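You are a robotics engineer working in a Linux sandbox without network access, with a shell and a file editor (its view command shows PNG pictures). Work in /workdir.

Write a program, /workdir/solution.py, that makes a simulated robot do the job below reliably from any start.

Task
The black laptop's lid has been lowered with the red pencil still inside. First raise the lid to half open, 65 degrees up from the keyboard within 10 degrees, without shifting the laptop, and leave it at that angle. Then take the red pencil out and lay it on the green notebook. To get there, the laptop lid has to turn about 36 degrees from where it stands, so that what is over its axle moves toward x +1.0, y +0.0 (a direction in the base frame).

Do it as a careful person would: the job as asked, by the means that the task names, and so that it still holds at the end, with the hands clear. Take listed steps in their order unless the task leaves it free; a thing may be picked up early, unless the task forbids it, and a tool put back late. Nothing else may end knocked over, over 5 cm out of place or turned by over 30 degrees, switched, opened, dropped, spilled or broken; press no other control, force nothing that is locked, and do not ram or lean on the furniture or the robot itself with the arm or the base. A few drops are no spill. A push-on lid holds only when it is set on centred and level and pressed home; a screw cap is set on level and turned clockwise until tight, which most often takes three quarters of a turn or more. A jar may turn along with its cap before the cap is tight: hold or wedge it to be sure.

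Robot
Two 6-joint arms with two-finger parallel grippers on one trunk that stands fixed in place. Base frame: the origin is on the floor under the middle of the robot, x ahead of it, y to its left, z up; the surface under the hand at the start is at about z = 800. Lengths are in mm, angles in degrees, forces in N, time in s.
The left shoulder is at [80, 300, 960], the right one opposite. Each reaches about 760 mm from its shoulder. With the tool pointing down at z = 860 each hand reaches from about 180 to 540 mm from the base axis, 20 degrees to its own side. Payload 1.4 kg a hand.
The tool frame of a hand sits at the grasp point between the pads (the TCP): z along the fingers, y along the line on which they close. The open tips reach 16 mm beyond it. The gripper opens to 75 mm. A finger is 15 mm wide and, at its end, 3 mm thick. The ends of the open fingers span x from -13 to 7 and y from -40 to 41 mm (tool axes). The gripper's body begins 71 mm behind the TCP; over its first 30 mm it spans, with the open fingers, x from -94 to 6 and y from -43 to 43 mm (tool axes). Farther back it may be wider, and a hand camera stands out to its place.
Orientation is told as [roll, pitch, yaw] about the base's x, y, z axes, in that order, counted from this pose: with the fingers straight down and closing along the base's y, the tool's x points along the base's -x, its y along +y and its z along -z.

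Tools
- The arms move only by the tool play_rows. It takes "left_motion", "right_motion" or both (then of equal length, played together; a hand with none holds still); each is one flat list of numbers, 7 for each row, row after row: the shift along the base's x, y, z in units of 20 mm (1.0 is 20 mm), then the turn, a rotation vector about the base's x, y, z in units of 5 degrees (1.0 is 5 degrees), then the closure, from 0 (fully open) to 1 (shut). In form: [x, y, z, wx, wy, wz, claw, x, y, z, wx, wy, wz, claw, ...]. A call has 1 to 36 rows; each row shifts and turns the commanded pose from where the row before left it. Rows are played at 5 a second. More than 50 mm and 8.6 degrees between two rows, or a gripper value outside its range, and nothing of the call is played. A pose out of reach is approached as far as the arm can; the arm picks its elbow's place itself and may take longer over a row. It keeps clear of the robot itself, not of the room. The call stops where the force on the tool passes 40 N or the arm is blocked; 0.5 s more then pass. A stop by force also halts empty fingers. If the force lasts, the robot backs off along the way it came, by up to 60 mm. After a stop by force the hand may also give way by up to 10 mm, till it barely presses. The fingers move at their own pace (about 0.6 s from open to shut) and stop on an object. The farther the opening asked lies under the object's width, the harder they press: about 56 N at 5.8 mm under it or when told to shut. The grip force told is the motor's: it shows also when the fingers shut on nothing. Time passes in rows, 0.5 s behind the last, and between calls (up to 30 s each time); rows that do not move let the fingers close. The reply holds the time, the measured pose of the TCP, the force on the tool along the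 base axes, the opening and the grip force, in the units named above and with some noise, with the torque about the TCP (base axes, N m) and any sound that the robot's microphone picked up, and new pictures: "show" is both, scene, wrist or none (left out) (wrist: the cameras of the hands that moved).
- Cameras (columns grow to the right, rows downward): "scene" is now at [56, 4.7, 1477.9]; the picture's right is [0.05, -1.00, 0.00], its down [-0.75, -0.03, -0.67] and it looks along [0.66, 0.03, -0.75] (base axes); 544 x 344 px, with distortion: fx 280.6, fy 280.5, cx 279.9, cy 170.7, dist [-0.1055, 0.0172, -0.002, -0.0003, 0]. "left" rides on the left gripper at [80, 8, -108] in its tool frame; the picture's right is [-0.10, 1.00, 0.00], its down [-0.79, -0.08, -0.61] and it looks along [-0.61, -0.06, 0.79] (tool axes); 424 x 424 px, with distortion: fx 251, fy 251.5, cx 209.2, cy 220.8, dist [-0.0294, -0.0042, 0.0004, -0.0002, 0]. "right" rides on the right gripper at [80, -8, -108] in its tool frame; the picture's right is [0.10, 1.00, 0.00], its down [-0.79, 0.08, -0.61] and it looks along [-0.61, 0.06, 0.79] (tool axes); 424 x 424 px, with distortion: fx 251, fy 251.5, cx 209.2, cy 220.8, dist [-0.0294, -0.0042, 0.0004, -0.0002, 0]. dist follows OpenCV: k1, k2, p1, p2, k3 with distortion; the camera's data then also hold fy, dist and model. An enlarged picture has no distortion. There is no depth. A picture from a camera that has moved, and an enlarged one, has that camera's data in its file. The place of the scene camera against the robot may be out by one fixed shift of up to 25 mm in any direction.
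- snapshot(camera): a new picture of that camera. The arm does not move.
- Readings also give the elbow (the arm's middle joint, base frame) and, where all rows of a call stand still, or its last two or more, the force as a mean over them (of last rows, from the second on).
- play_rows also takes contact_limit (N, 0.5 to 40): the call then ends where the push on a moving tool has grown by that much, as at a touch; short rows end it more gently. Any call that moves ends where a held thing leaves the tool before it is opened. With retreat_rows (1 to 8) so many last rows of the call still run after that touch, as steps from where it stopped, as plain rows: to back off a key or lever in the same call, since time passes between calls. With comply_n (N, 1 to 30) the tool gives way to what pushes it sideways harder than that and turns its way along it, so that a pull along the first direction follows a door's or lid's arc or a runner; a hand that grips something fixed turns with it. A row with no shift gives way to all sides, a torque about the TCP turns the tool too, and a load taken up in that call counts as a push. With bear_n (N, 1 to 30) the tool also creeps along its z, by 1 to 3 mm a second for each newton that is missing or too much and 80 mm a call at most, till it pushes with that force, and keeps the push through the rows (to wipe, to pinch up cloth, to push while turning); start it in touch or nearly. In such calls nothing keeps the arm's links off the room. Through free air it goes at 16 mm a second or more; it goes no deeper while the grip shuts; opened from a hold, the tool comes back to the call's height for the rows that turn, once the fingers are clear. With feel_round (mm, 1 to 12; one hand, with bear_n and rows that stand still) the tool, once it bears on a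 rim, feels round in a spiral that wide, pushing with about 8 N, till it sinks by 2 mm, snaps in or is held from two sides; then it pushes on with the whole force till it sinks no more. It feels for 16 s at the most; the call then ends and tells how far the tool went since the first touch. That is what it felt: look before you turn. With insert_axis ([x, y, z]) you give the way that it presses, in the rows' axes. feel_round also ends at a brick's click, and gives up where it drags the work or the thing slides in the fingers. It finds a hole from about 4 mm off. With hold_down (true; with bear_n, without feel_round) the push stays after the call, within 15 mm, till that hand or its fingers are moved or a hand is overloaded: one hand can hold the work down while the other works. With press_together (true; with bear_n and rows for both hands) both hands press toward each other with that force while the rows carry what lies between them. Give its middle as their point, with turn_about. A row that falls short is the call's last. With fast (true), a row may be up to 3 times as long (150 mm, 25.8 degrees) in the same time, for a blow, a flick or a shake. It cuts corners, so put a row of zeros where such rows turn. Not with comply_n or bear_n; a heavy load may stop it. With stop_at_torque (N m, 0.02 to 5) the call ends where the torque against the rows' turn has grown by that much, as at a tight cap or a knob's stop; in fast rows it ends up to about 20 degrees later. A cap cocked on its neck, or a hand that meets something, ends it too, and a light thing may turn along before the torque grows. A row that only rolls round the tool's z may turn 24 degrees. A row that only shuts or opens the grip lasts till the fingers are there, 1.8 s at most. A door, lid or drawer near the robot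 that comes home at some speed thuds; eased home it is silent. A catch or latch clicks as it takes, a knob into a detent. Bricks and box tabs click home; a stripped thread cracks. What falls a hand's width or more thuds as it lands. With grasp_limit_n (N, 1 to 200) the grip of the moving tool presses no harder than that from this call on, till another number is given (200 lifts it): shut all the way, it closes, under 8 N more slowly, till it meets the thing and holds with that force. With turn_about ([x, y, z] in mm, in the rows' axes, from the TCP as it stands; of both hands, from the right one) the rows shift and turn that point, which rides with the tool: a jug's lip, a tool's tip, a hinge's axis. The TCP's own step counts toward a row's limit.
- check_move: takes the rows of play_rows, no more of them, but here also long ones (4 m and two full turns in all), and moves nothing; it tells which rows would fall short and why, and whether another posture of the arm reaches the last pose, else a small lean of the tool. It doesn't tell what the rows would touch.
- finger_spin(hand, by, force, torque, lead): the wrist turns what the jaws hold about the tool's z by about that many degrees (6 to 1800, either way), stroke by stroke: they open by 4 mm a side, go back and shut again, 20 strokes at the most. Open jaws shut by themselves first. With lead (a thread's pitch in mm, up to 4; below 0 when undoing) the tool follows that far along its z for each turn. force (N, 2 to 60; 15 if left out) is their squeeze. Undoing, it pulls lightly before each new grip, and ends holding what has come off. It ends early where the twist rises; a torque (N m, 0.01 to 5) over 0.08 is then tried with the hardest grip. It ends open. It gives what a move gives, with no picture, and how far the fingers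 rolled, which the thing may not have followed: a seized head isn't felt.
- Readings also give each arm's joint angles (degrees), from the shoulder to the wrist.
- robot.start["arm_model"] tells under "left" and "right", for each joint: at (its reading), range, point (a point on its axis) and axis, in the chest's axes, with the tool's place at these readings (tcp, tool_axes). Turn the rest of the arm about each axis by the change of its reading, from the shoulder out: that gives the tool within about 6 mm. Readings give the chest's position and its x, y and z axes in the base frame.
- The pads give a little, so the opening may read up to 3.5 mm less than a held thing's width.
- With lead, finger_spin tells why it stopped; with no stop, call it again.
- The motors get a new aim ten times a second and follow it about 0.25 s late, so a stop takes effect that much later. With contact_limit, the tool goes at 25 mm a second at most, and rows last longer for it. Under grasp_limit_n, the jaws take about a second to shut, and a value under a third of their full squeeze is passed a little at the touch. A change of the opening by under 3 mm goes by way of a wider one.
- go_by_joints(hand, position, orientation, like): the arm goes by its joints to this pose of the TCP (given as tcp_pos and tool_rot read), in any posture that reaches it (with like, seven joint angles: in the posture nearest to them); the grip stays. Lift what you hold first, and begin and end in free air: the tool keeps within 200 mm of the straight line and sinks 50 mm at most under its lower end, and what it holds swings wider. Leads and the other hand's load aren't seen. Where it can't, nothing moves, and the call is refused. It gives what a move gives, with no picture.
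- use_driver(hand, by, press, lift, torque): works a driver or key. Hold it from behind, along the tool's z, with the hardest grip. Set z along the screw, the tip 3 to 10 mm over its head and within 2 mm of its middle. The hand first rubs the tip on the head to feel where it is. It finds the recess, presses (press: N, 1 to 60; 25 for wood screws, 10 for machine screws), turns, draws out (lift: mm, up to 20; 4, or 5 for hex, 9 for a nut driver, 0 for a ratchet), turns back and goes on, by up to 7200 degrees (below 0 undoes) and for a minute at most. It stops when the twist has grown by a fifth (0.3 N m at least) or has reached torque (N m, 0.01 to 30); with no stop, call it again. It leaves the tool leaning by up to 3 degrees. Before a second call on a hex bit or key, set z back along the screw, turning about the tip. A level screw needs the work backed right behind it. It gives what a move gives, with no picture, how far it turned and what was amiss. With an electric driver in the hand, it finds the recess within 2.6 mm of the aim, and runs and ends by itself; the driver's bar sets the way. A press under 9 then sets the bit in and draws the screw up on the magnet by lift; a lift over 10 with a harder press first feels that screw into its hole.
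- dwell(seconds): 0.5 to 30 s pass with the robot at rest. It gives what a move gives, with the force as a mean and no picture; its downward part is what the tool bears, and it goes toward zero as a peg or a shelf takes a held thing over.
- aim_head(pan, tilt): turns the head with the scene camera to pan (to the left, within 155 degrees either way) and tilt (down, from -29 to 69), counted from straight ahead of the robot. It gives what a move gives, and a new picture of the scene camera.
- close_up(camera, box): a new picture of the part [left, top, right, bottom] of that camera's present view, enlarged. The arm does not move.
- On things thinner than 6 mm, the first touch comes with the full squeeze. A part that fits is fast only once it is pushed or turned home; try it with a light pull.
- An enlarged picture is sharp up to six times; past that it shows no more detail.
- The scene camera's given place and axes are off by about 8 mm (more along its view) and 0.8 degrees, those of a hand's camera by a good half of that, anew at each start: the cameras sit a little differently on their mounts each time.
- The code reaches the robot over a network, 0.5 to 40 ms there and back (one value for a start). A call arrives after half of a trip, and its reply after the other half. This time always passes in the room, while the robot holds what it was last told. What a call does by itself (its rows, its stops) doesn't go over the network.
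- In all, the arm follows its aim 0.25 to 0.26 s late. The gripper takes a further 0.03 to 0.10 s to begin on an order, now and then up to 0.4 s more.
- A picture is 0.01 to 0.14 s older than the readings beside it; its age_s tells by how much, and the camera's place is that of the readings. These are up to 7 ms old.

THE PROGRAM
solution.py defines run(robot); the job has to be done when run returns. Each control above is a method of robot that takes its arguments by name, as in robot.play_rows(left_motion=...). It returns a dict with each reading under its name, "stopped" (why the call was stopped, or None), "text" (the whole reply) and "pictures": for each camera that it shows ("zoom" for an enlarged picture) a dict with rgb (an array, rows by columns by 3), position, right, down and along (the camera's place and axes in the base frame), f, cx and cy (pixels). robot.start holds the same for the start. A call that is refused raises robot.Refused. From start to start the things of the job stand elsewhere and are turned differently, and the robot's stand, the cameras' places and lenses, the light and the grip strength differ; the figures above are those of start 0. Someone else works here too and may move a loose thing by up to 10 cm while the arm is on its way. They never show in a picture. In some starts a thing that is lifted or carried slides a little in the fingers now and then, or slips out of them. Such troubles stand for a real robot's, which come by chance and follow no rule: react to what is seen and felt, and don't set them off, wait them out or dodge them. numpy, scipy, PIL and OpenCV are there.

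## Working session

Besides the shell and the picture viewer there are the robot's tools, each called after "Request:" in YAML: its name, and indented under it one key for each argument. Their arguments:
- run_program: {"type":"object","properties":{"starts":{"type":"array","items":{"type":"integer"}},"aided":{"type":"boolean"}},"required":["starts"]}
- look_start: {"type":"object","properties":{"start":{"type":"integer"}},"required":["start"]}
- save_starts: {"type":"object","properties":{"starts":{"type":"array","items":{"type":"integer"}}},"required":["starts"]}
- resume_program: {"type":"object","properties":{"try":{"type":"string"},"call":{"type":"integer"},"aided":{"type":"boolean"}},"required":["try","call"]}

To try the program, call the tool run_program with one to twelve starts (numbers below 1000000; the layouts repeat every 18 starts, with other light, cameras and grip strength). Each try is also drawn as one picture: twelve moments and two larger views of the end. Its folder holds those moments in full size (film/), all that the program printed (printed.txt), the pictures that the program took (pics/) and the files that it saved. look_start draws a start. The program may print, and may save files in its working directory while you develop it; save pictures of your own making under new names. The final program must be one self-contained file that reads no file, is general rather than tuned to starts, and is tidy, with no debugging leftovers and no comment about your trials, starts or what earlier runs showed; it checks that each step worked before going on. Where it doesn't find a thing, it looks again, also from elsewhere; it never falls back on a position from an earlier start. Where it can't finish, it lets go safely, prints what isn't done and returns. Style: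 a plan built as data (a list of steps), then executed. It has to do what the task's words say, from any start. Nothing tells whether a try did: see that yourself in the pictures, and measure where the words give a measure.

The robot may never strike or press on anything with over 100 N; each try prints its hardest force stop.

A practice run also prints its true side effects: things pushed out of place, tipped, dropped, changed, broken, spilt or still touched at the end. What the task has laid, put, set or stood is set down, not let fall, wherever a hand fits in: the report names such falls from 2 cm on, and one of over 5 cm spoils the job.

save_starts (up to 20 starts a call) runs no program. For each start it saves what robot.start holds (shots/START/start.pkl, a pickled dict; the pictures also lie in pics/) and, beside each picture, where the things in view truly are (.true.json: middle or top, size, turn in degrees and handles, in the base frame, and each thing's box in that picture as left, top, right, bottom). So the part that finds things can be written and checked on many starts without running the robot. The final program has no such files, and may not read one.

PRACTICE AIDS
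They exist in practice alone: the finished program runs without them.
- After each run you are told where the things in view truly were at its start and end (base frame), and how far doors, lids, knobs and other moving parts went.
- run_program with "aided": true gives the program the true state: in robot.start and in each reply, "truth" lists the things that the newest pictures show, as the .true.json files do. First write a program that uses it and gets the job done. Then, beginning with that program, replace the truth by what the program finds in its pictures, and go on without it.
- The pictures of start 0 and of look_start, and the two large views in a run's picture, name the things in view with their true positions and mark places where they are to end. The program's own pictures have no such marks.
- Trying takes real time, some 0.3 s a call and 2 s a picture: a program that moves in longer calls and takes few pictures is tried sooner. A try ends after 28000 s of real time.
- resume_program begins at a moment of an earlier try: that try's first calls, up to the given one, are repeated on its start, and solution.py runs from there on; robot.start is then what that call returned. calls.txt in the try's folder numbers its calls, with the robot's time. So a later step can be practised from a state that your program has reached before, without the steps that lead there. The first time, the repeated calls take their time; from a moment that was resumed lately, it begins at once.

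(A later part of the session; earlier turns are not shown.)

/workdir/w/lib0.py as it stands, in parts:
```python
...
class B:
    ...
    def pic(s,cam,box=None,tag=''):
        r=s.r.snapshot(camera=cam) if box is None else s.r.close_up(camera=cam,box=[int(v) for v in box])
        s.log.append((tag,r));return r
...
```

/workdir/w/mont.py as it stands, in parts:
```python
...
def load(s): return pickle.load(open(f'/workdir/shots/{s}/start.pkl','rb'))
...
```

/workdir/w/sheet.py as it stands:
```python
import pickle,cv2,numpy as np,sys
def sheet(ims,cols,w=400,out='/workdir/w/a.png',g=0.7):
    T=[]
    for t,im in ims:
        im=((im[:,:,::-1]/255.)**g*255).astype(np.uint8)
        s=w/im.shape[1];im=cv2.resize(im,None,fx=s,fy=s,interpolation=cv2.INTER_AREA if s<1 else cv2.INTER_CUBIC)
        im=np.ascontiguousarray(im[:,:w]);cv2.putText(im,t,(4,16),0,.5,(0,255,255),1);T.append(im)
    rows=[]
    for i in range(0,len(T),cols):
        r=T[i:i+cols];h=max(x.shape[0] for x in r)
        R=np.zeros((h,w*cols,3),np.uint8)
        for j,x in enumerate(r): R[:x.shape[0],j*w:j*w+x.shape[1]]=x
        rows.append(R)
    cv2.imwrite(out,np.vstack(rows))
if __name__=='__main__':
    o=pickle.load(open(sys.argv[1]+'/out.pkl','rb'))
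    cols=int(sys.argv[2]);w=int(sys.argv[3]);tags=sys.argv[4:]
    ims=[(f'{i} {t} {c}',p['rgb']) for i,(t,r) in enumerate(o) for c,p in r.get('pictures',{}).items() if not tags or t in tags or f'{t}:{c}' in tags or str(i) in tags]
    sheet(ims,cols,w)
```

```bash
cd /workdir; f(){ grep -E "^(in|arc|out|above|down|ease|shut|lift|pdown|over|\{)" runs/006_start$1/log.txt | sed -e "s/'name.*'now'/now/; s/, 'shut_open.*//; s/ left t [0-9.]*//; s/ right t [0-9.]*//; s/  */ /g" | cut -c1-150; }; echo 8; f 8; echo 5; f 5 | grep -vE "^(in|arc|out|\{)"; grep -A12 "^pdown" runs/006_start7/log.txt | cut -c1-250 | head -8; grep -h "^pdown" runs/006_start*/log.txt | cut -c40-250
```

```text
8
in cmd [ 46.2 -2.2 -15.7] got [ 42.9 -5.3 -19.1] at [ 445.4 -183.1 912.9] [-74.3, 0.5, 89.8] F [-2.3, -0.3, 0.9] op 0.0 None
arc29 cmd [15. 3.1 27.9] got [14.6 4.3 24.3] at [ 460. -178.8 937.2] [-75.0, 0.3, 90.0] F [-0.1, 1.0, -2.9] op 0.0 None
arc35 cmd [12.7 -1.2 23.3] got [ 5.3 -1.9 0.2] at [ 465.3 -180.7 937.4] [-70.8, 2.1, 91.2] F [-3.7, 0.7, -5.9] op 0.0 None
arc41 cmd [21.7 0.7 41.4] got [18.7 0. 23.6] at [ 484. -180.7 961. ] [-71.6, 1.0, 89.7] F [-3.6, 0.2, -6.0] op 0.0 None
{now: 36.5
arc47 cmd [19.1 0.7 34.5] got [21.3 0.2 26.5] at [ 505.3 -180.5 987.5] [-73.8, -0.3, 89.9] F [-3.0, -0.4, -7.4] op 0.0 None
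arc53 cmd [15.6 0.5 22.9] got [24.4 4.3 58. ] at [ 529.7 -176.2 1045.5] [-81.5, -2.3, 90.0] F [-1.2, 1.2, -3.1] op 0.0 None
{now: 54.2
arc58 cmd [ 7.2 -3.8 -24.1] got [ 6.7 -5.7 -3.8] at [ 536.4 -181.9 1041.7] [-78.2, -0.9, 89.7] F [-3.3, -1.0, -0.9] op 0.0 None
arc62 cmd [ 13.9 1.9 -12.5] got [ 13.3 1.2 -13. ] at [ 549.7 -180.7 1028.7] [-74.7, 0.3, 90.2] F [-3.8, -1.8, -1.1] op 0.0 None
arc65 cmd [11. 0.7 5.6] got [11.5 0.9 6.2] at [ 561.2 -179.8 1034.9] [-75.2, -0.2, 90.1] F [-5.0, -1.9, -0.9] op 0.0 None
{now: 54.2
out cmd [-110. 0. -20.] got [-105.2 0.3 -25.2] at [ 456. -179.5 1009.7] [-74.2, 0.3, 90.2] F [3.0, 1.4, 0.5] op 0.0 None
{now: 52.1
above60 cmd [ 46.1 -0.4 -81.4] got [ 41.6 -0.3 -86.4] at [433.2 -87.9 902.3] [0.2, -39.8, -0.1] F [2.2, -2.6, 1.0] op 26.6 None
above30 cmd [ 24.5 -0.1 -30. ] got [ 25. 1. -25.2] at [458.2 -86.9 877.1] [0.5, -40.4, 0.3] F [-4.6, 5.7, -0.7] op 26.6 None
down0 cmd [ 0. 0. -3.] got [ 1.7 -2.1 -0.2] at [459.9 -89. 876.9] [-0.1, -40.8, 0.7] F [-2.2, 3.2, 0.7] op 26.6 None
down1 cmd [ 0. 0. -3.] got [ 1. -0.9 -1. ] at [460.9 -89.9 875.9] [-0.5, -41.0, 0.9] F [-0.9, 0.1, 0.8] op 26.6 None
down2 cmd [ 0. 0. -3.] got [ 0.5 -0.6 -2.7] at [461.4 -90.5 873.2] [-0.4, -41.0, 0.9] F [-1.3, 0.7, 1.2] op 26.6 None
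down3 cmd [ 0. 0. -3.] got [ 0.5 0.4 -2.7] at [461.9 -90.1 870.5] [-0.6, -41.1, 1.0] F [-0.1, -0.1, 1.5] op 26.6 None
down4 cmd [ 0. 0. -3.] got [ 0.2 -0.2 -1.7] at [462.1 -90.3 868.8] [-0.7, -41.1, 1.0] F [-0.3, 0.2, 1.2] op 26.6 None
down5 cmd [ 0. 0. -3.] got [-0.5 0.7 -4.9] at [461.6 -89.6 863.9] [-0.4, -41.0, 0.9] F [2.5, -3.2, 1.2] op 26.6 None
down6 cmd [ 0. 0. -3.] got [ 0.4 -1.1 -1.1] at [462. -90.7 862.8] [-0.8, -41.2, 1.1] F [-0.5, -0.8, 1.2] op 26.6 None
down7 cmd [ 0. 0. -3.] got [ 0. 0.4 -3.3] at [462. -90.3 859.5] [-0.7, -41.1, 1.0] F [-0.4, -0.4, 2.0] op 26.6 None
down8 cmd [ 0. 0. -3.] got [ 0.4 -0.5 -2.7] at [462.4 -90.8 856.8] [-0.6, -41.1, 1.0] F [-0.4, 0.5, 2.0] op 26.6 None
down9 cmd [ 0. 0. -3.] got [-0.3 0.1 -3.3] at [462.1 -90.7 853.5] [-0.6, -41.1, 1.0] F [-0.1, 0.9, 1.0] op 26.6 None
down10 cmd [ 0. 0. -3.] got [ 0.8 -0.5 -0.5] at [462.9 -91.2 853. ] [-0.9, -41.3, 1.2] F [-1.3, -1.6, 2.3] op 26.6 None
down11 cmd [ 0. 0. -3.] got [ 0.5 -0.6 -0.9] at [463.4 -91.8 852.1] [-1.1, -41.5, 1.1] F [2.4, -3.1, 3.6] op 26.6 None
down12 cmd [ 0. 0. -3.] got [ 0.8 -0.6 0.2] at [464.2 -92.4 852.3] [-1.3, -41.8, 1.2] F [3.0, -5.6, 5.0] op 26.6 None
ease cmd [0. 0. 5.] got [ 0.1 -0.1 -0.1] at [464.3 -92.5 852.2] [-1.2, -41.8, 1.1] F [-2.8, 2.4, 3.6] op 26.6 None
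shut cmd [0. 0. 0.] got [ 0. 0. -0.2] at [464.3 -92.5 852. ] [-1.3, -41.7, 1.2] F [-2.4, 1.5, 1.6] op 0.1 None
lift cmd [ 0. 0. 35.] got [-4.3 5.3 11.6] at [460. -87.2 863.6] [1.3, -39.9, -0.6] F [1.4, -1.9, -2.5] op 0.1 None
over cmd [-22.7 299.7 16.7] got [-18.5 296.7 26.3] at [441.5 209.5 889.9] [-1.0, -40.5, -19.0] F [4.0, -2.0, -0.1] op 0.1 None
over30 cmd [ -4.2 3. -34.6] got [ -6.1 2.2 -29. ] at [435.4 211.7 860.9] [-0.4, -40.3, -19.9] F [-0.2, -1.3, 1.9] op 0.1 None
pdown cmd [ 0. 0. -45.] got [ 2.9 0.8 -43.3] at [438.3 212.5 817.6] [-0.1, -40.8, -20.0] F [1.9, -0.1, -1.2] op 0.1 stopped in row 24 (left hand): the
5
above60 cmd [ 37.5 -18.4 -95.2] got [ 23.7 2.9 -109.5] at [ 423.9 -116.7 893. ] [6.7, -35.4, -3.0] F [7.0, -9.7, 0.7] op 26.0 None
above30 cmd [ 33.8 -21.3 -20.7] got [ 30.7 -23.4 -23.3] at [ 454.6 -140.1 869.7] [0.6, -40.3, -0.1] F [4.4, -8.9, 1.8] op 25.9 None
down0 cmd [ 0. 0. -3.] got [-0.2 0.8 -0.4] at [ 454.4 -139.3 869.3] [0.6, -40.4, -0.1] F [-3.0, 3.4, -0.3] op 26.0 None
down1 cmd [ 0. 0. -3.] got [ 1.3 -1.9 -0.3] at [ 455.7 -141.2 869. ] [0.0, -40.7, 0.3] F [-2.2, 0.5, 1.0] op 26.1 None
down2 cmd [ 0. 0. -3.] got [-0.3 -0.2 0.2] at [ 455.4 -141.4 869.2] [-0.1, -40.8, 0.3] F [4.9, -8.7, 3.7] op 26.1 None
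down3 cmd [ 0. 0. -3.] got [-0.1 0.7 -0.6] at [ 455.3 -140.7 868.6] [-0.3, -40.8, 0.4] F [2.3, -7.3, 3.1] op 26.1 None
ease cmd [0. 0. 5.] got [ 1.6 -1. 4.3] at [ 456.9 -141.7 872.9] [-0.9, -41.1, 0.8] F [-4.6, 5.8, -1.4] op 25.9 None
shut cmd [0. 0. 0.] got [ 0.3 -0.5 0.5] at [ 457.2 -142.2 873.4] [-1.0, -41.2, 0.9] F [-0.8, 1.5, 0.7] op 0.2 None
lift cmd [ 0. 0. 35.] got [-1.6 2.9 23.9] at [ 455.6 -139.3 897.3] [-0.2, -40.8, 0.4] F [-7.1, 9.5, -2.0] op 0.2 None
over cmd [-35.3 277.8 -17. ] got [-33.4 277.2 -20.5] at [422.2 137.9 876.8] [0.6, -39.1, -20.3] F [3.8, -2.1, -1.0] op 0.2 None
over30 cmd [ -1.9 0.6 -21.5] got [ -1.3 0.8 -14.5] at [420.9 138.7 862.3] [-0.3, -41.3, -19.8] F [-0.6, 0.6, 1.5] op 0.2 None
pdown cmd [ 0. 0. -45.] got [ -0.5 -0.2 -15.4] at [420.4 138.5 846.9] [-0.3, -41.3, -19.8] F [-0.9, 0.1, -0.7] op 0.2 stopped in row 10 (left hand): t
pdown left t 60.8 cmd [  0.   0. -45.] got [-1.1  0.7 -8.4] at [330.9 211.2 847.3] [-0.3, -39.0, -20.1] F [0.9, -0.4, -1.6] op 5.8 stopped in row 5 (left hand): the force on the tool changed by as much as was asked; the commanded pose now lies on the
t: 60.8
left_tcp_pos: [330.9, 211.2, 847.3]
left_tool_rot: [-0.3, -39.0, -20.1]
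left_ft_force: [0.9, -0.4, -1.6]
left_moment: [-0.03, 0.0, -0.01]
left_opening: 5.8
left_gripper_force: 51.4
got [  3.4  -1.6 -19.6] at [394.  217.6 839.8] [-0.4, -41.4, -20.1] F [0.7, -0.3, -1.4] op 6.0 stopped in row 12 (left hand): the force on the tool changed by as much as was asked; the commanded pose now lies on
got [  1.7  -0.1 -29.8] at [467.8 212.2 833.2] [-0.3, -40.9, -20.0] F [2.7, -1.1, 0.5] op 5.9 stopped in row 18 (left hand): the force on the tool changed by as much as was asked; the commanded pose now lies on 
got [  6.6  -1.6 -27.6] at [426.6 208.4 833.3] [0.0, -41.9, -20.3] F [0.1, -1.3, -0.2] op 6.1 stopped in row 18 (left hand): the force on the tool changed by as much as was asked; the commanded pose now lies on 
got [  0.    0.4 -30.6] at [411.9 182.4 829.9] [-0.6, -40.8, -19.7] F [-1.1, -0.1, -0.6] op 6.2 stopped in row 18 (left hand): the force on the tool changed by as much as was asked; the commanded pose now lies o
got [ -0.5  -0.2 -15.4] at [420.4 138.5 846.9] [-0.3, -41.3, -19.8] F [-0.9, 0.1, -0.7] op 0.2 stopped in row 10 (left hand): the force on the tool changed by as much as was asked; the commanded pose now lies on
got [  4.3  -1.3 -23.3] at [441.4 147.3 839.7] [-0.1, -42.7, -20.0] F [-0.6, -0.2, -0.5] op 6.3 stopped in row 16 (left hand): the force on the tool changed by as much as was asked; the commanded pose now lies o
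got [-1.1  0.7 -8.4] at [330.9 211.2 847.3] [-0.3, -39.0, -20.1] F [0.9, -0.4, -1.6] op 5.8 stopped in row 5 (left hand): the force on the tool changed by as much as was asked; the commanded pose now lies on the
got [  2.9   0.8 -43.3] at [438.3 212.5 817.6] [-0.1, -40.8, -20.0] F [1.9, -0.1, -1.2] op 0.1 stopped in row 24 (left hand): the force on the tool changed by as much as was asked; the commanded pose now lies on
```

```bash
cd /workdir; cat > w/multi.py <<'E'
import pickle,sys
sys.path.insert(0,'/workdir/w')
from sheet import sheet
cols=int(sys.argv[1]);w=int(sys.argv[2]);runs=sys.argv[3].split(',');tags=sys.argv[4:]
ims=[]
for rn in runs:
    o=pickle.load(open(f'/workdir/runs/{rn}/out.pkl','rb'))
    ims+=[(f'{rn[4:]} {i} {t}',p['rgb']) for i,(t,r) in enumerate(o) for c,p in r.get('pictures',{}).items() if t in tags or f'{t}:{c}' in tags]
sheet(ims,cols,w)
E
python3 w/multi.py 5 320 006_start8,006_start5 vantage in zarc41 zarc65 look:left above60 above30 touched lift zpen
```

```text
(no output)
```

View /workdir/w/a.png

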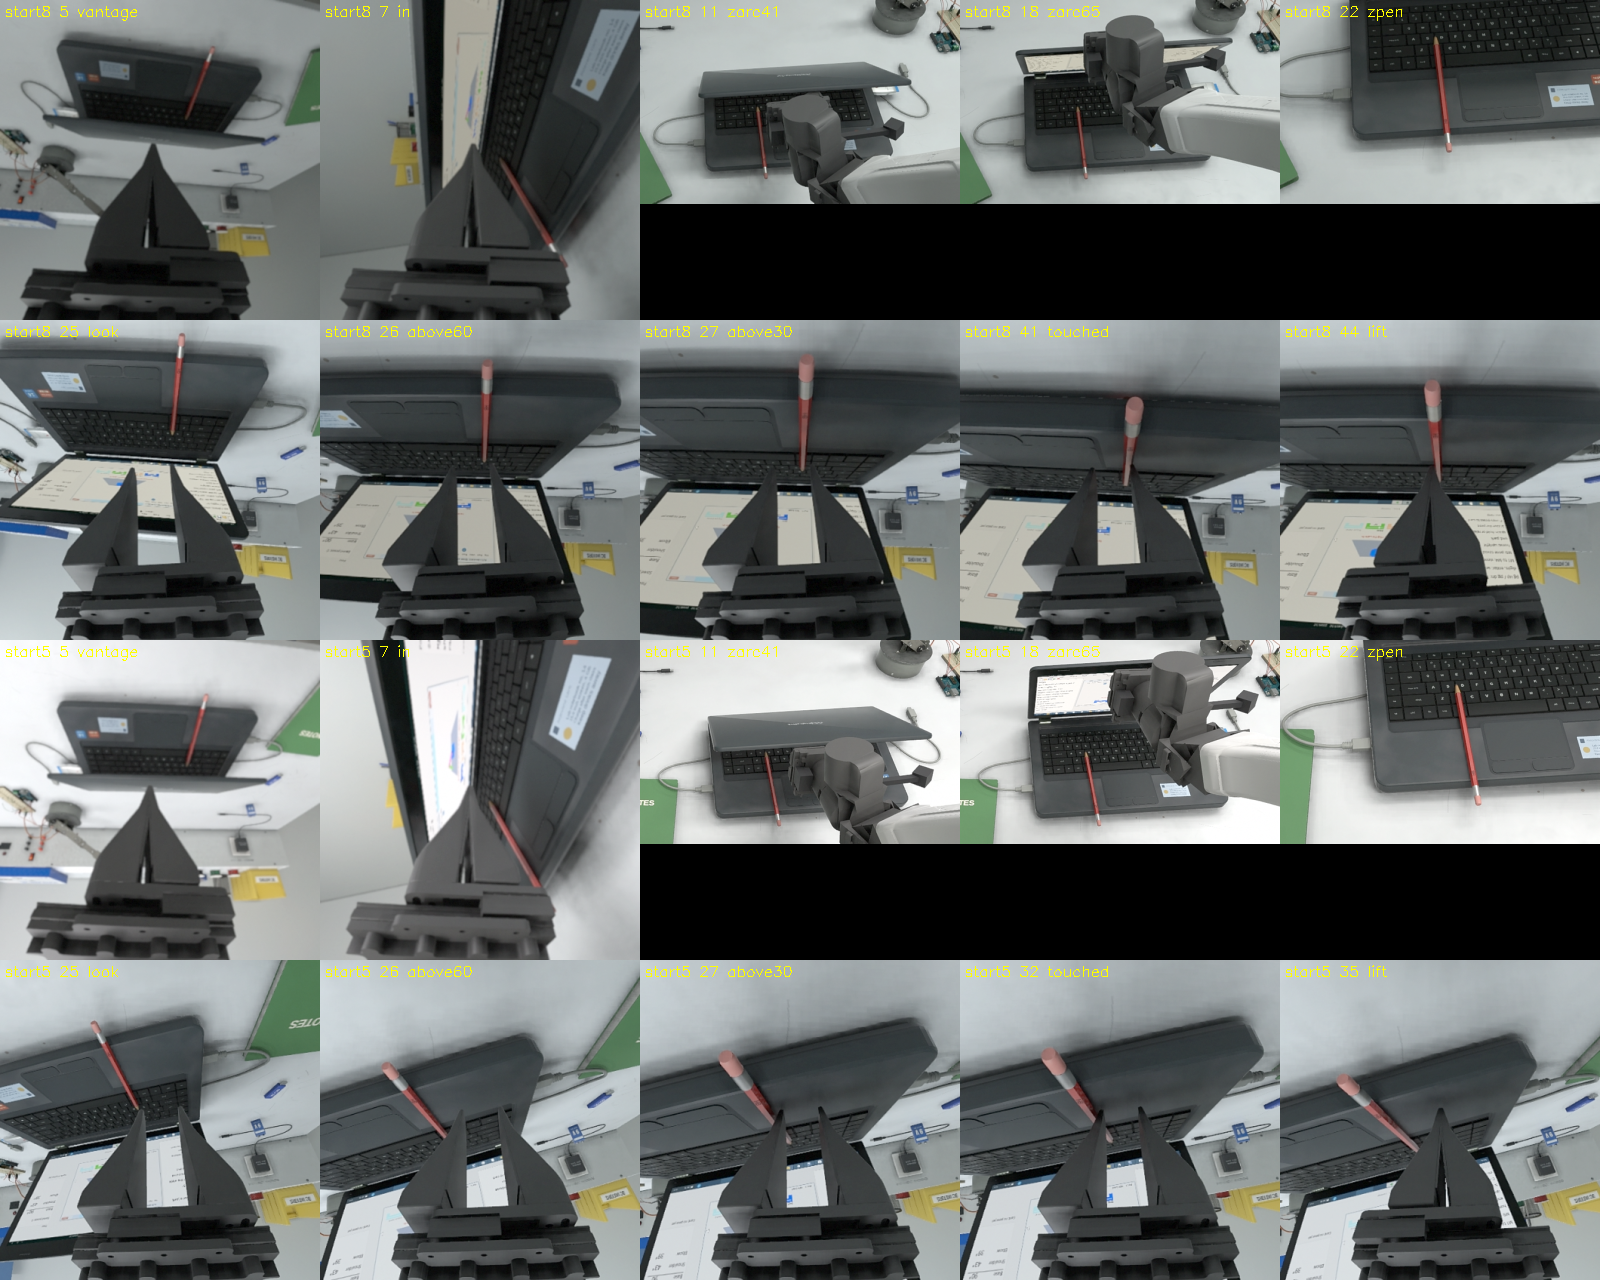

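```bash
cd /workdir; cat > w/tips.py <<'E'
import pickle,numpy as np,cv2,sys
sys.path.insert(0,'w')
from sheet import sheet
ims=[]
for s in range(0,18,2):
    d=pickle.load(open(f'shots/{s}/start.pkl','rb'))
    for c in('left','right'): ims.append((f'{s} {c}',d['pictures'][c]['rgb'][150:290,110:330]))
    print(s,d['pictures']['left']['f'],d['pictures']['left']['cx'],d['pictures']['left']['dist'],d['pictures']['right']['cx'],d['pictures']['scene']['dist'],d['pictures']['scene']['cx'])
sheet(ims,6,264)
E
python3 w/tips.py; cp w/a.png w/b.png; python3 w/multi.py 4 400 006_start1,006_start3,006_start4,006_start6 head zopen znb zend
```

```text
0 251.0 209.2 [-0.0294 -0.0042  0.0004 -0.0002  0.    ] 209.2 [-0.1055  0.0172 -0.002  -0.0003  0.    ] 279.9
2 251.0 209.2 [-0.0294 -0.0042  0.0004 -0.0002  0.    ] 209.2 [-0.1055  0.0172 -0.002  -0.0003  0.    ] 279.9
4 251.0 209.2 [-0.0294 -0.0042  0.0004 -0.0002  0.    ] 209.2 [-0.1055  0.0172 -0.002  -0.0003  0.    ] 279.9
6 251.0 209.2 [-0.0294 -0.0042  0.0004 -0.0002  0.    ] 209.2 [-0.1055  0.0172 -0.002  -0.0003  0.    ] 279.9
8 251.0 209.2 [-0.0294 -0.0042  0.0004 -0.0002  0.    ] 209.2 [-0.1055  0.0172 -0.002  -0.0003  0.    ] 279.9
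10 251.0 209.2 [-0.0294 -0.0042  0.0004 -0.0002  0.    ] 209.2 [-0.1055  0.0172 -0.002  -0.0003  0.    ] 279.9
12 251.0 209.2 [-0.0294 -0.0042  0.0004 -0.0002  0.    ] 209.2 [-0.1055  0.0172 -0.002  -0.0003  0.    ] 279.9
14 251.0 209.2 [-0.0294 -0.0042  0.0004 -0.0002  0.    ] 209.2 [-0.1055  0.0172 -0.002  -0.0003  0.    ] 279.9
16 251.0 209.2 [-0.0294 -0.0042  0.0004 -0.0002  0.    ] 209.2 [-0.1055  0.0172 -0.002  -0.0003  0.    ] 279.9
```

View /workdir/w/b.png

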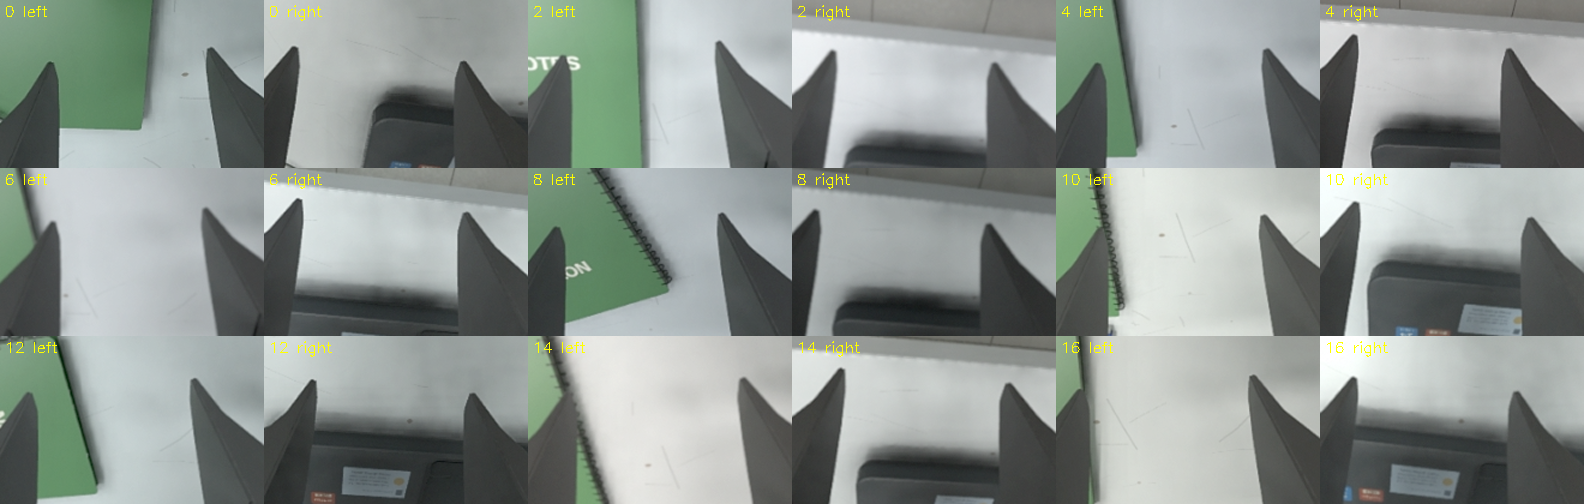

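View /workdir/w/a.png

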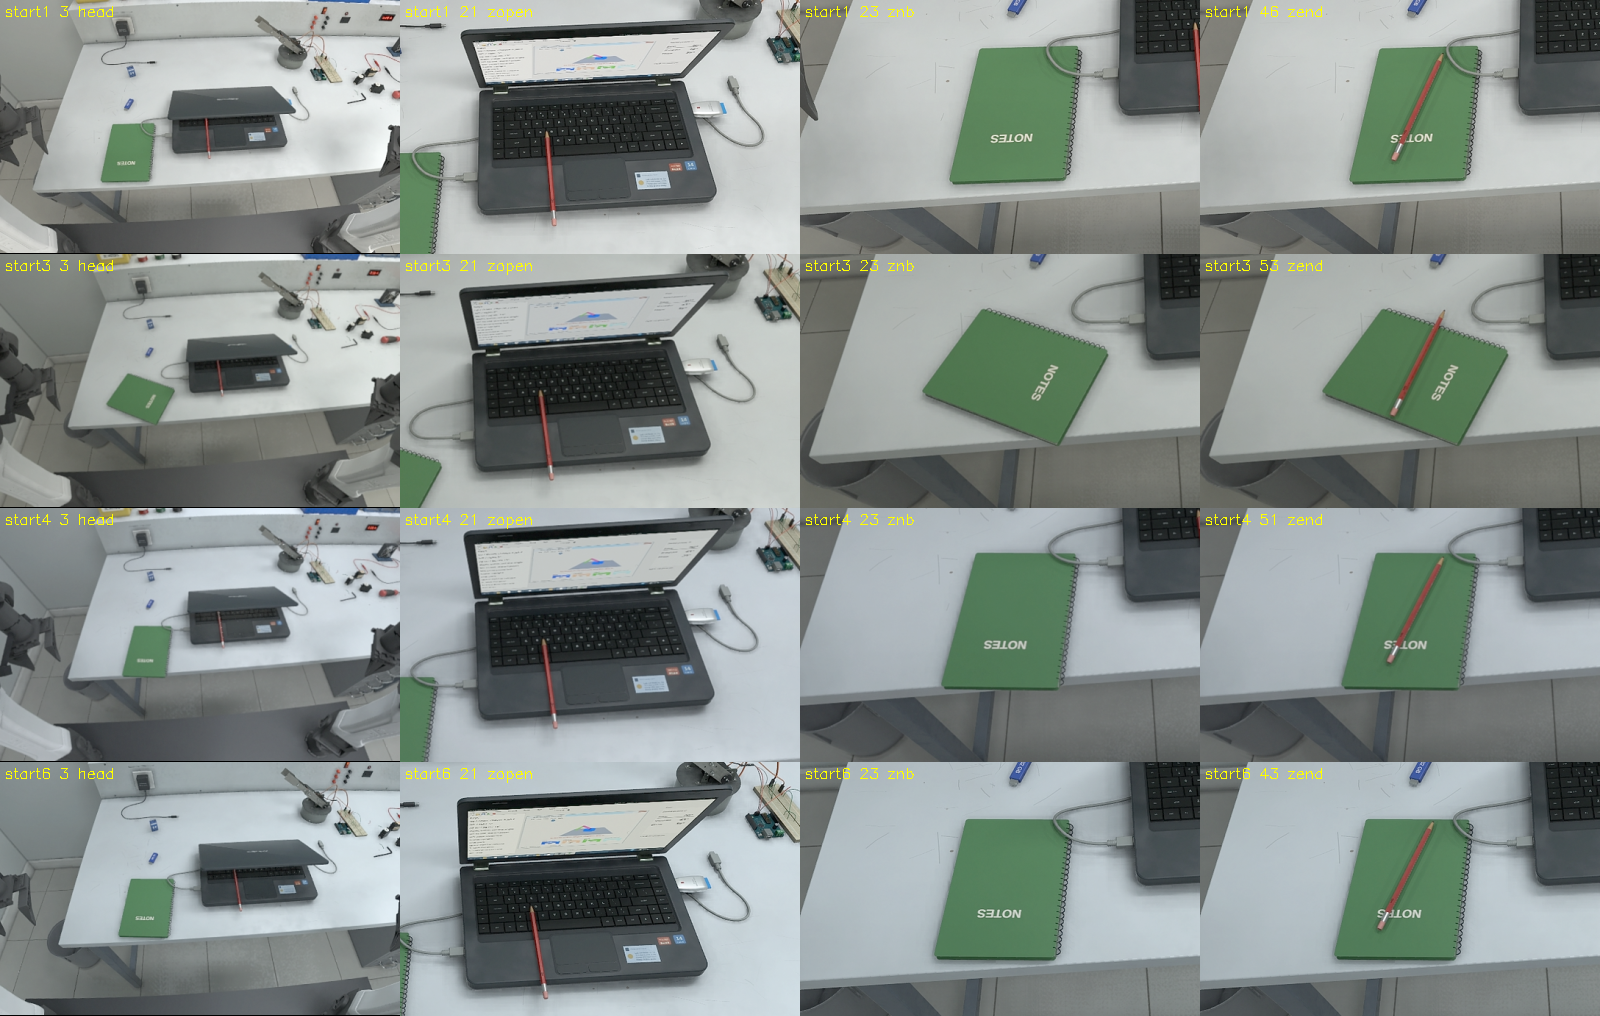

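```bash
cd /workdir; cat > w/geo.py <<'E'
import numpy as np,cv2,pickle
from scipy.spatial import ConvexHull
from scipy.spatial.transform import Rotation
from scipy.ndimage import map_coordinates, gaussian_filter1d
X,Y,Z=np.eye(3)
def turn(v): return Rotation.from_rotvec(np.radians(v)).as_matrix()
def unit(v): return v/np.linalg.norm(v,axis=-1,keepdims=True)
class View:
    def __init__(s,pic):
        s.rgb=pic['rgb'];s.eye=np.array(pic['position'],float)
        u,_,vt=np.linalg.svd(np.column_stack([pic['right'],pic['down'],pic['along']]));s.axes=u@vt
        s.f=np.array([pic['f'],pic.get('fy',pic['f'])]);s.c=np.array([pic['cx'],pic['cy']])
        s.dist=np.array(pic.get('dist',np.zeros(5)),float)
    def placed(s,eye,axes):
        import copy
        v=copy.copy(s);v.eye=eye;v.axes=axes;return v
    def pixels(s,P):
        d=(np.asarray(P,float)-s.eye)@s.axes
        xy=d[...,:2]/np.maximum(d[...,2:],1e-3);x,y=xy[...,0],xy[...,1]
        k1,k2,p1,p2,_=s.dist;r=np.minimum(x*x+y*y,2.5);g=1+k1*r+k2*r*r
        return np.stack([x*g+2*p1*x*y+p2*(r+2*x*x),y*g+p1*(r+2*y*y)+2*p2*x*y],-1)*s.f+s.c
class Solid:
    def __init__(s,pts):
        h=ConvexHull(pts);s.pts=pts;s.planes=h.equations;s.mid=pts.mean(0)
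        e=[(i,j,*np.delete(h.simplices[i],k)) for i,ns in enumerate(h.neighbors) for k,j in enumerate(ns) if i<j]
        s.edges=np.array(e)
    def outline(s,eye,step):
        front=s.planes[:,:3]@eye+s.planes[:,3]>0
        P,T=[],[]
        for i,j,a,b in s.edges[front[s.edges[:,0]]!=front[s.edges[:,1]]]:
            a,b=s.pts[a],s.pts[b];L=np.linalg.norm(b-a);n=max(1,round(L/step))
            if L<step/3: continue
            out=unit(np.cross(a-eye,b-eye));out*=np.sign(out@(a-s.mid))
            P.append(a+(b-a)*((np.arange(n)+.5)/n)[:,None]);T.append(np.tile(out,(n,1)))
        return np.vstack(P),np.vstack(T)
    def crosses(s,eye,P,margin):
        a=s.planes[:,:3]@eye+s.planes[:,3]-margin;b=(P-eye)@s.planes[:,:3].T
        t=-a/np.where(np.abs(b)<1e-9,1e-9,b)
        return np.where(b<0,t,0).max(1)<np.where(b>0,t,np.inf).min(1)
def slab(x0,x1,half,r0,r1,rings):
    pts=[]
    for z,inset in rings:
        for xe,sx,r in((x0,-1,r0),(x1,1,r1)):
            for sy in(-1,1):
                for a in np.radians([0,22.5,45,67.5,90]):
                    q=max(r-inset,.5)
                    pts.append([xe+sx*(q*np.cos(a)-q-inset),sy*(half-inset-q+q*np.sin(a)),z])
    return Solid(np.array(pts))
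def search(img,uv,n,reach):
    s=np.arange(-reach-2,reach+2.01,.5);t=n[:,::-1]*[1,-1]
    prof=0
    for k in(-1.5,0,1.5):
        q=uv[:,None]+n[:,None]*s[:,None]+k*t[:,None]
        prof=prof+map_coordinates(img,[q[...,1],q[...,0]],order=1,mode='nearest')/3
    g=gaussian_filter1d(prof,1.5,axis=1,order=1)*2
    w=g*np.exp(-.5*(s/reach)**2);w[:,:4]=w[:,-4:]=-9
    i=w.argmax(1);k=np.arange(len(i));a,b,c=g[k,i-1],g[k,i],g[k,i+1]
    peak=(b>=a)&(b>=c)
    return s[i]+np.where(peak,.25*(a-c)/np.minimum(a-2*b+c,-1e-9),0),b*peak
E
cat > w/shape.py <<'E'
import sys,glob;sys.path.insert(0,'/workdir/w')
from geo import *
from sheet import sheet
np.set_printoptions(precision=1,suppress=True,linewidth=200)
names='xf xb half rf rb zb ib zb2 zt2 zt it  L L0 lhalf lr lr0 t0 t1 t2 li sx0 sx1 sh'.split()
S0=dict(xf=-243,xb=1,half=187,rf=15,rb=8,zb=3,ib=6,zb2=12,zt2=28,zt=30.5,it=2,L=239,L0=0,lhalf=187,lr=12,lr0=5,t0=2,t1=8,t2=12,li=4,sx0=-218,sx1=-25,sh=172)
def shapes(S):
    return [slab(S['xf'],S['xb'],S['half'],S['rf'],S['rb'],[(S['zb'],S['ib']),(S['zb2'],0),(S['zt2'],0),(S['zt'],S['it'])]),
            slab(-S['L'],S['L0'],S['lhalf'],S['lr'],S['lr0'],[(S['t0'],0),(S['t1'],0),(S['t2'],S['li'])]),
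            slab(S['sx0'],S['sx1'],S['sh'],.6,.6,[(S['t0'],0),(S['t0']+.1,0)])]
def poses(piv,ang):
    Rb=turn(X*-0.35)
    Rl=Rb@turn(Y*ang)
    return [(Rb,piv-Rb@[0,0,29]),(Rl,piv),(Rl,piv)]
def items():
    out=[]
    for d in sorted(glob.glob('/workdir/runs/006_start*')):
        o=pickle.load(open(d+'/out.pkl','rb'));lid=None
        for t,r in o:
            for x in r.get('truth',[]):
                if x['name']=='laptop lid': lid=x
            if t in('zshut','zopen','vantage','pre','look','above60','above30','touched'):
                cam=[c for c in r['pictures'] if c!='scene'][0]
                h='left' if cam=='left' else 'right'
                v=View(r['pictures'][cam])
                out.append(dict(tag=d[-1]+t,v=v,piv=np.array(lid['pivot'],float),ang=lid['now'],hand=cam!='zoom',about=np.array(r.get(h+'_tcp_pos',[0,0,0])) if cam!='zoom' else v.eye,r=r,cam=cam,x=np.zeros(6)))
    return out
def cam(it,x):
    R=turn(x[:3]);v=it['v'];return v.placed(it['about']+R@(v.eye-it['about'])+x[3:],R@v.axes)
def grip_free(uv,it):
    if not it['hand']: return np.ones(len(uv),bool)
    op=it['r'].get(it['cam']+'_opening',26)
    return (uv[:,1]<170)|((uv[:,1]<300)&(np.abs(uv[:,0]-212)>25+op*.9+(uv[:,1]-170)*.75))
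def samples(it,sol,v):
    ps=poses(it['piv'],it['ang']);out=[]
    eyes=[(v.eye-t)@R for R,t in ps]
    for k,(R,t) in enumerate(ps):
        if k==2 and eyes[2][2]>-25: continue
        P,N=sol[k].outline(eyes[k],7)
        W=P@R.T+t;uv=v.pixels(W);n=unit(v.pixels(W+N@R.T*.2)-uv)
        if k==2: n=-n
        h,w=v.rgb.shape[:2]
        ok=(uv>4).all(1)&(uv<[w-5,h-5]).all(1)&((W-v.eye)@v.axes[:,2]>20)&grip_free(uv,it)
        if k<2:
            j=1-k;ok&=~sol[j].crosses(eyes[j],(W-ps[j][1])@ps[j][0],2)
        out.append((k,P[ok],N[ok],uv[ok],n[ok]))
    return out
def gray(it):
    if 'g' not in it:
        g=it['v'].rgb.astype(np.float32).mean(2);it['g']=np.log(g/np.percentile(g,85)+.15)
    return it['g']
def coarse(it,sol):
    v=cam(it,it['x']);sm=samples(it,sol,v);uv=np.vstack([s[3] for s in sm]);n=np.vstack([s[4] for s in sm])
    g=cv2.GaussianBlur(gray(it),(0,0),2);best=(-9,)
    sh=np.stack(np.meshgrid(np.arange(-56,57,4),np.arange(-56,57,4)),-1).reshape(-1,1,2)
    for roll in (range(-8,9,2) if it['hand'] else [0]):
        c,s=np.cos(np.radians(roll)),np.sin(np.radians(roll));M=np.array([[c,-s],[s,c]]);m=uv.mean(0)
        q=(uv-m)@M.T+m+sh;nn=n@M.T
        f=lambda p:map_coordinates(g,[p[...,1],p[...,0]],order=0,mode='nearest')
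        sc=(f(q+5*nn)-f(q-5*nn)).mean(1);i=sc.argmax()
        if sc[i]>best[0]: best=(sc[i],q[i]-uv)
    return sm,np.sum(best[1]*n,1)
def world(it,sm):
    ps=poses(it['piv'],it['ang']);return np.vstack([P@ps[k][0].T+ps[k][1] for k,P,*_ in sm])
def step(it,sol,reach,pre=None,apply=True):
    v=cam(it,it['x'])
    sm=pre[0] if pre else samples(it,sol,v)
    W=world(it,sm);uv=np.vstack([s[3] for s in sm]);n=np.vstack([s[4] for s in sm])
    if pre: d=pre[1];w=np.ones(len(d))*.1
    else:
        d,g=search(gray(it),uv,n,reach);w=np.clip(g/.12,0,1)**2*(g>.02)
    J=np.stack([np.sum((cam(it,it['x']+e*.01).pixels(W)-uv)*n,1)/.01 for e in np.eye(6)],1)
    sig=np.array([4,4,4,10,10,10.] if it['hand'] else [.8,.8,.8,20,20,20])
    dx=np.zeros(6)
    for _ in range(5):
        ww=w/(1+((d-J@dx)/max(.7,reach/4))**2)*.3
        dx=np.linalg.solve(J.T@(J*ww[:,None])+np.diag(sig**-2),J.T@(ww*d)-it['x']/sig**2)
    if apply: it['x']=it['x']+dx
    it['res']=d-J@dx;it['w']=w;it['dbg']=(uv,n,d,w)
    return sm,W,uv,n,d,ww,J,sig
def draw(it,z=1):
    im=cv2.resize(it['v'].rgb,None,fx=z,fy=z,interpolation=cv2.INTER_CUBIC);uv,n,d,w=it['dbg']
    for p,e,ww in zip(uv,d,w): cv2.circle(im,tuple(((p+.5)*z-.5).round().astype(int)),1,(0,255,0) if abs(e)<1.2 and ww>.1 else (255,0,0) if e>0 else (0,80,255),-1)
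    return im
if __name__=='__main__':
    I=items();S=dict(S0);sol=shapes(S)
    prev=None
    for it in I:
        if it['tag'][1:] in('above60','above30','touched','pre'):
            it['x']=prev['x'].copy()
            if it['tag'][1:]=='pre': step(it,sol,0,coarse(it,sol))
        else: step(it,sol,0,coarse(it,sol))
        for reach in(16,12,8,6,4,3,3): step(it,sol,reach)
        prev=it
    pickle.dump([it['x'] for it in I],open('/workdir/w/x.pkl','wb'))
    for it in I: print(it['tag'],it['x'],np.round(np.median(np.abs(it['res'])),2),end=' | ' if it['tag'][1:] not in('zopen','touched') else '\n')
    sheet([(it['tag'],draw(it)) for it in I if it['tag'][0] in '58'],4,400)
E
time python3 w/shape.py
```

```text
1zshut [ -0.4  -0.1   0.1 -12.6   5.2   9.8] 0.13 | 1vantage [ 2.7 -0.   1.  -0.7  0.8  1.5] 0.15 | 1pre [ 0.4 -0.5  1.7  2.   3.   0.3] 0.19 | 1zopen [-0.6  0.6 -0.2 -7.1  9.2 15.9] 0.54
1look [ 1.5 -0.2  3.8  0.7  6.5 -0.9] 0.15 | 1above60 [ 1.   0.4  3.4  0.7  4.7 -0.3] 0.21 | 1above30 [ 0.6  0.8  3.3 -0.2  5.2  0.5] 0.17 | 1touched [-0.2  0.4  1.1 -3.2  7.2  0.3] 0.57
2zshut [-0.1 -0.1  0.4 -9.1 -9.  11.1] 0.14 | 2vantage [-2.   3.6  0.8 -3.8 -8.8 -5.2] 0.09 | 2pre [ -3.6   1.6   0.9  11.8   1.7 -11.5] 0.2 | 2zopen [-0.1  0.3  0.2 -5.1 -7.9 15. ] 0.45
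2look [ 1.5  0.9  0.5 -5.3  8.   0.3] 0.19 | 2above60 [ 1.4  0.5 -0.5 -3.1  9.  -3.9] 0.48 | 2above30 [ 1.2  1.  -0.2 -5.1  7.6 -1.4] 0.37 | 2touched [ 0.   1.1 -0.4 -2.9 -2.1 -5.6] 1.07
3zshut [ 0.9  0.1 -0.4 -2.6 -7.6  4.5] 0.1 | 3vantage [ 1.2 -0.2 -1.1 -9.5  0.1  7.3] 0.14 | 3pre [ 1.4 -1.2 -1.  -8.6 -2.  -0.8] 0.17 | 3zopen [ 0.9  0.6 -0.6  3.2 -5.7 10.3] 0.44
3look [ 2.3 -3.   1.2 -4.3  0.3  1.6] 0.25 | 3above60 [ 1.9 -2.9  0.4 -3.2  2.7 -0.7] 0.4 | 3above30 [ 1.7 -3.   0.  -3.9  3.9  0.2] 0.36 | 3touched [ 1.2 -2.3  0.2  3.2 -5.7 -2.3] 0.37
4zshut [ 0.4  0.1 -0.4 -4.   2.9 -8.7] 0.11 | 4vantage [ 0.1  0.  -0.7 -8.   0.1  7.3] 0.12 | 4pre [ 0.1  2.2 -0.4 -0.5  0.4 -4.3] 0.21 | 4zopen [ 0.5  0.5 -0.5  0.3  2.7 -4.4] 0.46
4look [ 1.3 -0.1 -1.3  1.4 -3.1 -6.9] 0.22 | 4above60 [ 1.4  0.2 -1.6  3.  -3.6 -6.8] 0.41 | 4above30 [ 1.3  0.1 -1.9  2.6 -3.7 -6. ] 0.61 | 4touched [-0.4  1.3 -4.4 -1.6 -2.4 -4.3] 1.15
5zshut [ 1.   0.8  0.6 22.7 23.2  2.3] 0.1 | 5vantage [ 2.6  1.9 -1.5 -4.   4.7 -2.3] 0.12 | 5pre [ -2.6   2.2  -1.9   6.2  -1.4 -13.5] 1.13 | 5zopen [ 1.2  1.   0.4 24.4 23.   4.2] 0.56
5look [ 6.1  2.5 -2.9 -2.8  2.8 -3.2] 1.31 | 5above60 [  5.2   2.9  -2.9 -14.1  13.1  -2. ] 0.35 | 5above30 [  3.9   3.4  -4.  -14.7   5.5  -4.8] 0.62 | 5touched [ 6.9  1.7  1.2 -2.4  1.9 -7.2] 1.66
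6zshut [ 0.3 -0.2  0.3  9.7 -7.1  1.6] 0.1 | 6vantage [-1.2  0.1  0.6  4.8 -2.3  5.3] 0.16 | 6pre [-1.8 -0.2 -1.7 -0.1 -1.  -2.9] 0.2 | 6zopen [ 0.4  0.3  0.  14.1 -5.4  7.1] 0.5
6look [  7.5   4.6  -1.  -10.   10.7   2.6] 0.7 | 6above60 [ 5.   1.2  0.3 -7.1  8.8 -8.2] 0.23 | 6above30 [ 4.3  1.2 -0.1 -8.5  3.5 -5.1] 0.21 | 6touched [ 2.1  2.2 -1.   0.3 -0.8 -1.3] 2.03
7zshut [ 0.1  1.  -0.7 25.7 -8.8 -8.4] 0.18 | 7vantage [ 0.6  1.7 -1.8  5.5 -0.7 -5.3] 0.16 | 7pre [ -2.5   1.7   0.7   6.6   0.7 -11.5] 1.18 | 7zopen [  0.2   1.3  -0.7  28.1 -10.8  -5.2] 0.33
7look [ 0.9  1.1  3.2  2.   7.6 -8. ] 0.2 | 7above60 [ 0.4  1.5  2.5  3.6  6.1 -8.1] 0.4 | 7above30 [-0.1  2.1  2.7  2.1  4.7 -6. ] 0.22 | 7touched [-0.3  1.9  2.9 -3.2  3.3 -3.9] 0.18
8zshut [ 0.9  1.   0.4  7.6 -4.   3.5] 0.14 | 8vantage [ 0.2 -1.1  1.9  2.4  5.4  1.4] 0.13 | 8pre [-1.  -2.1 -0.8 -0.7 -1.   0.7] 0.14 | 8zopen [ 1.2  0.5  0.4  0.8 -7.   2.1] 0.84
8look [ -7.6  -0.9   4.1  -2.3 -14.   20.4] 0.39 | 8above60 [-6.8 -1.7  0.9  1.2 -7.9  5.3] 0.78 | 8above30 [-6.1 -0.8  2.3 -3.5 -3.2 -0.1] 0.31 | 8touched [-5.7 -0.4  3.3 -1.   1.  -3. ] 0.14
real	0m4.986s
user	0m4.567s
sys	0m0.396s
```

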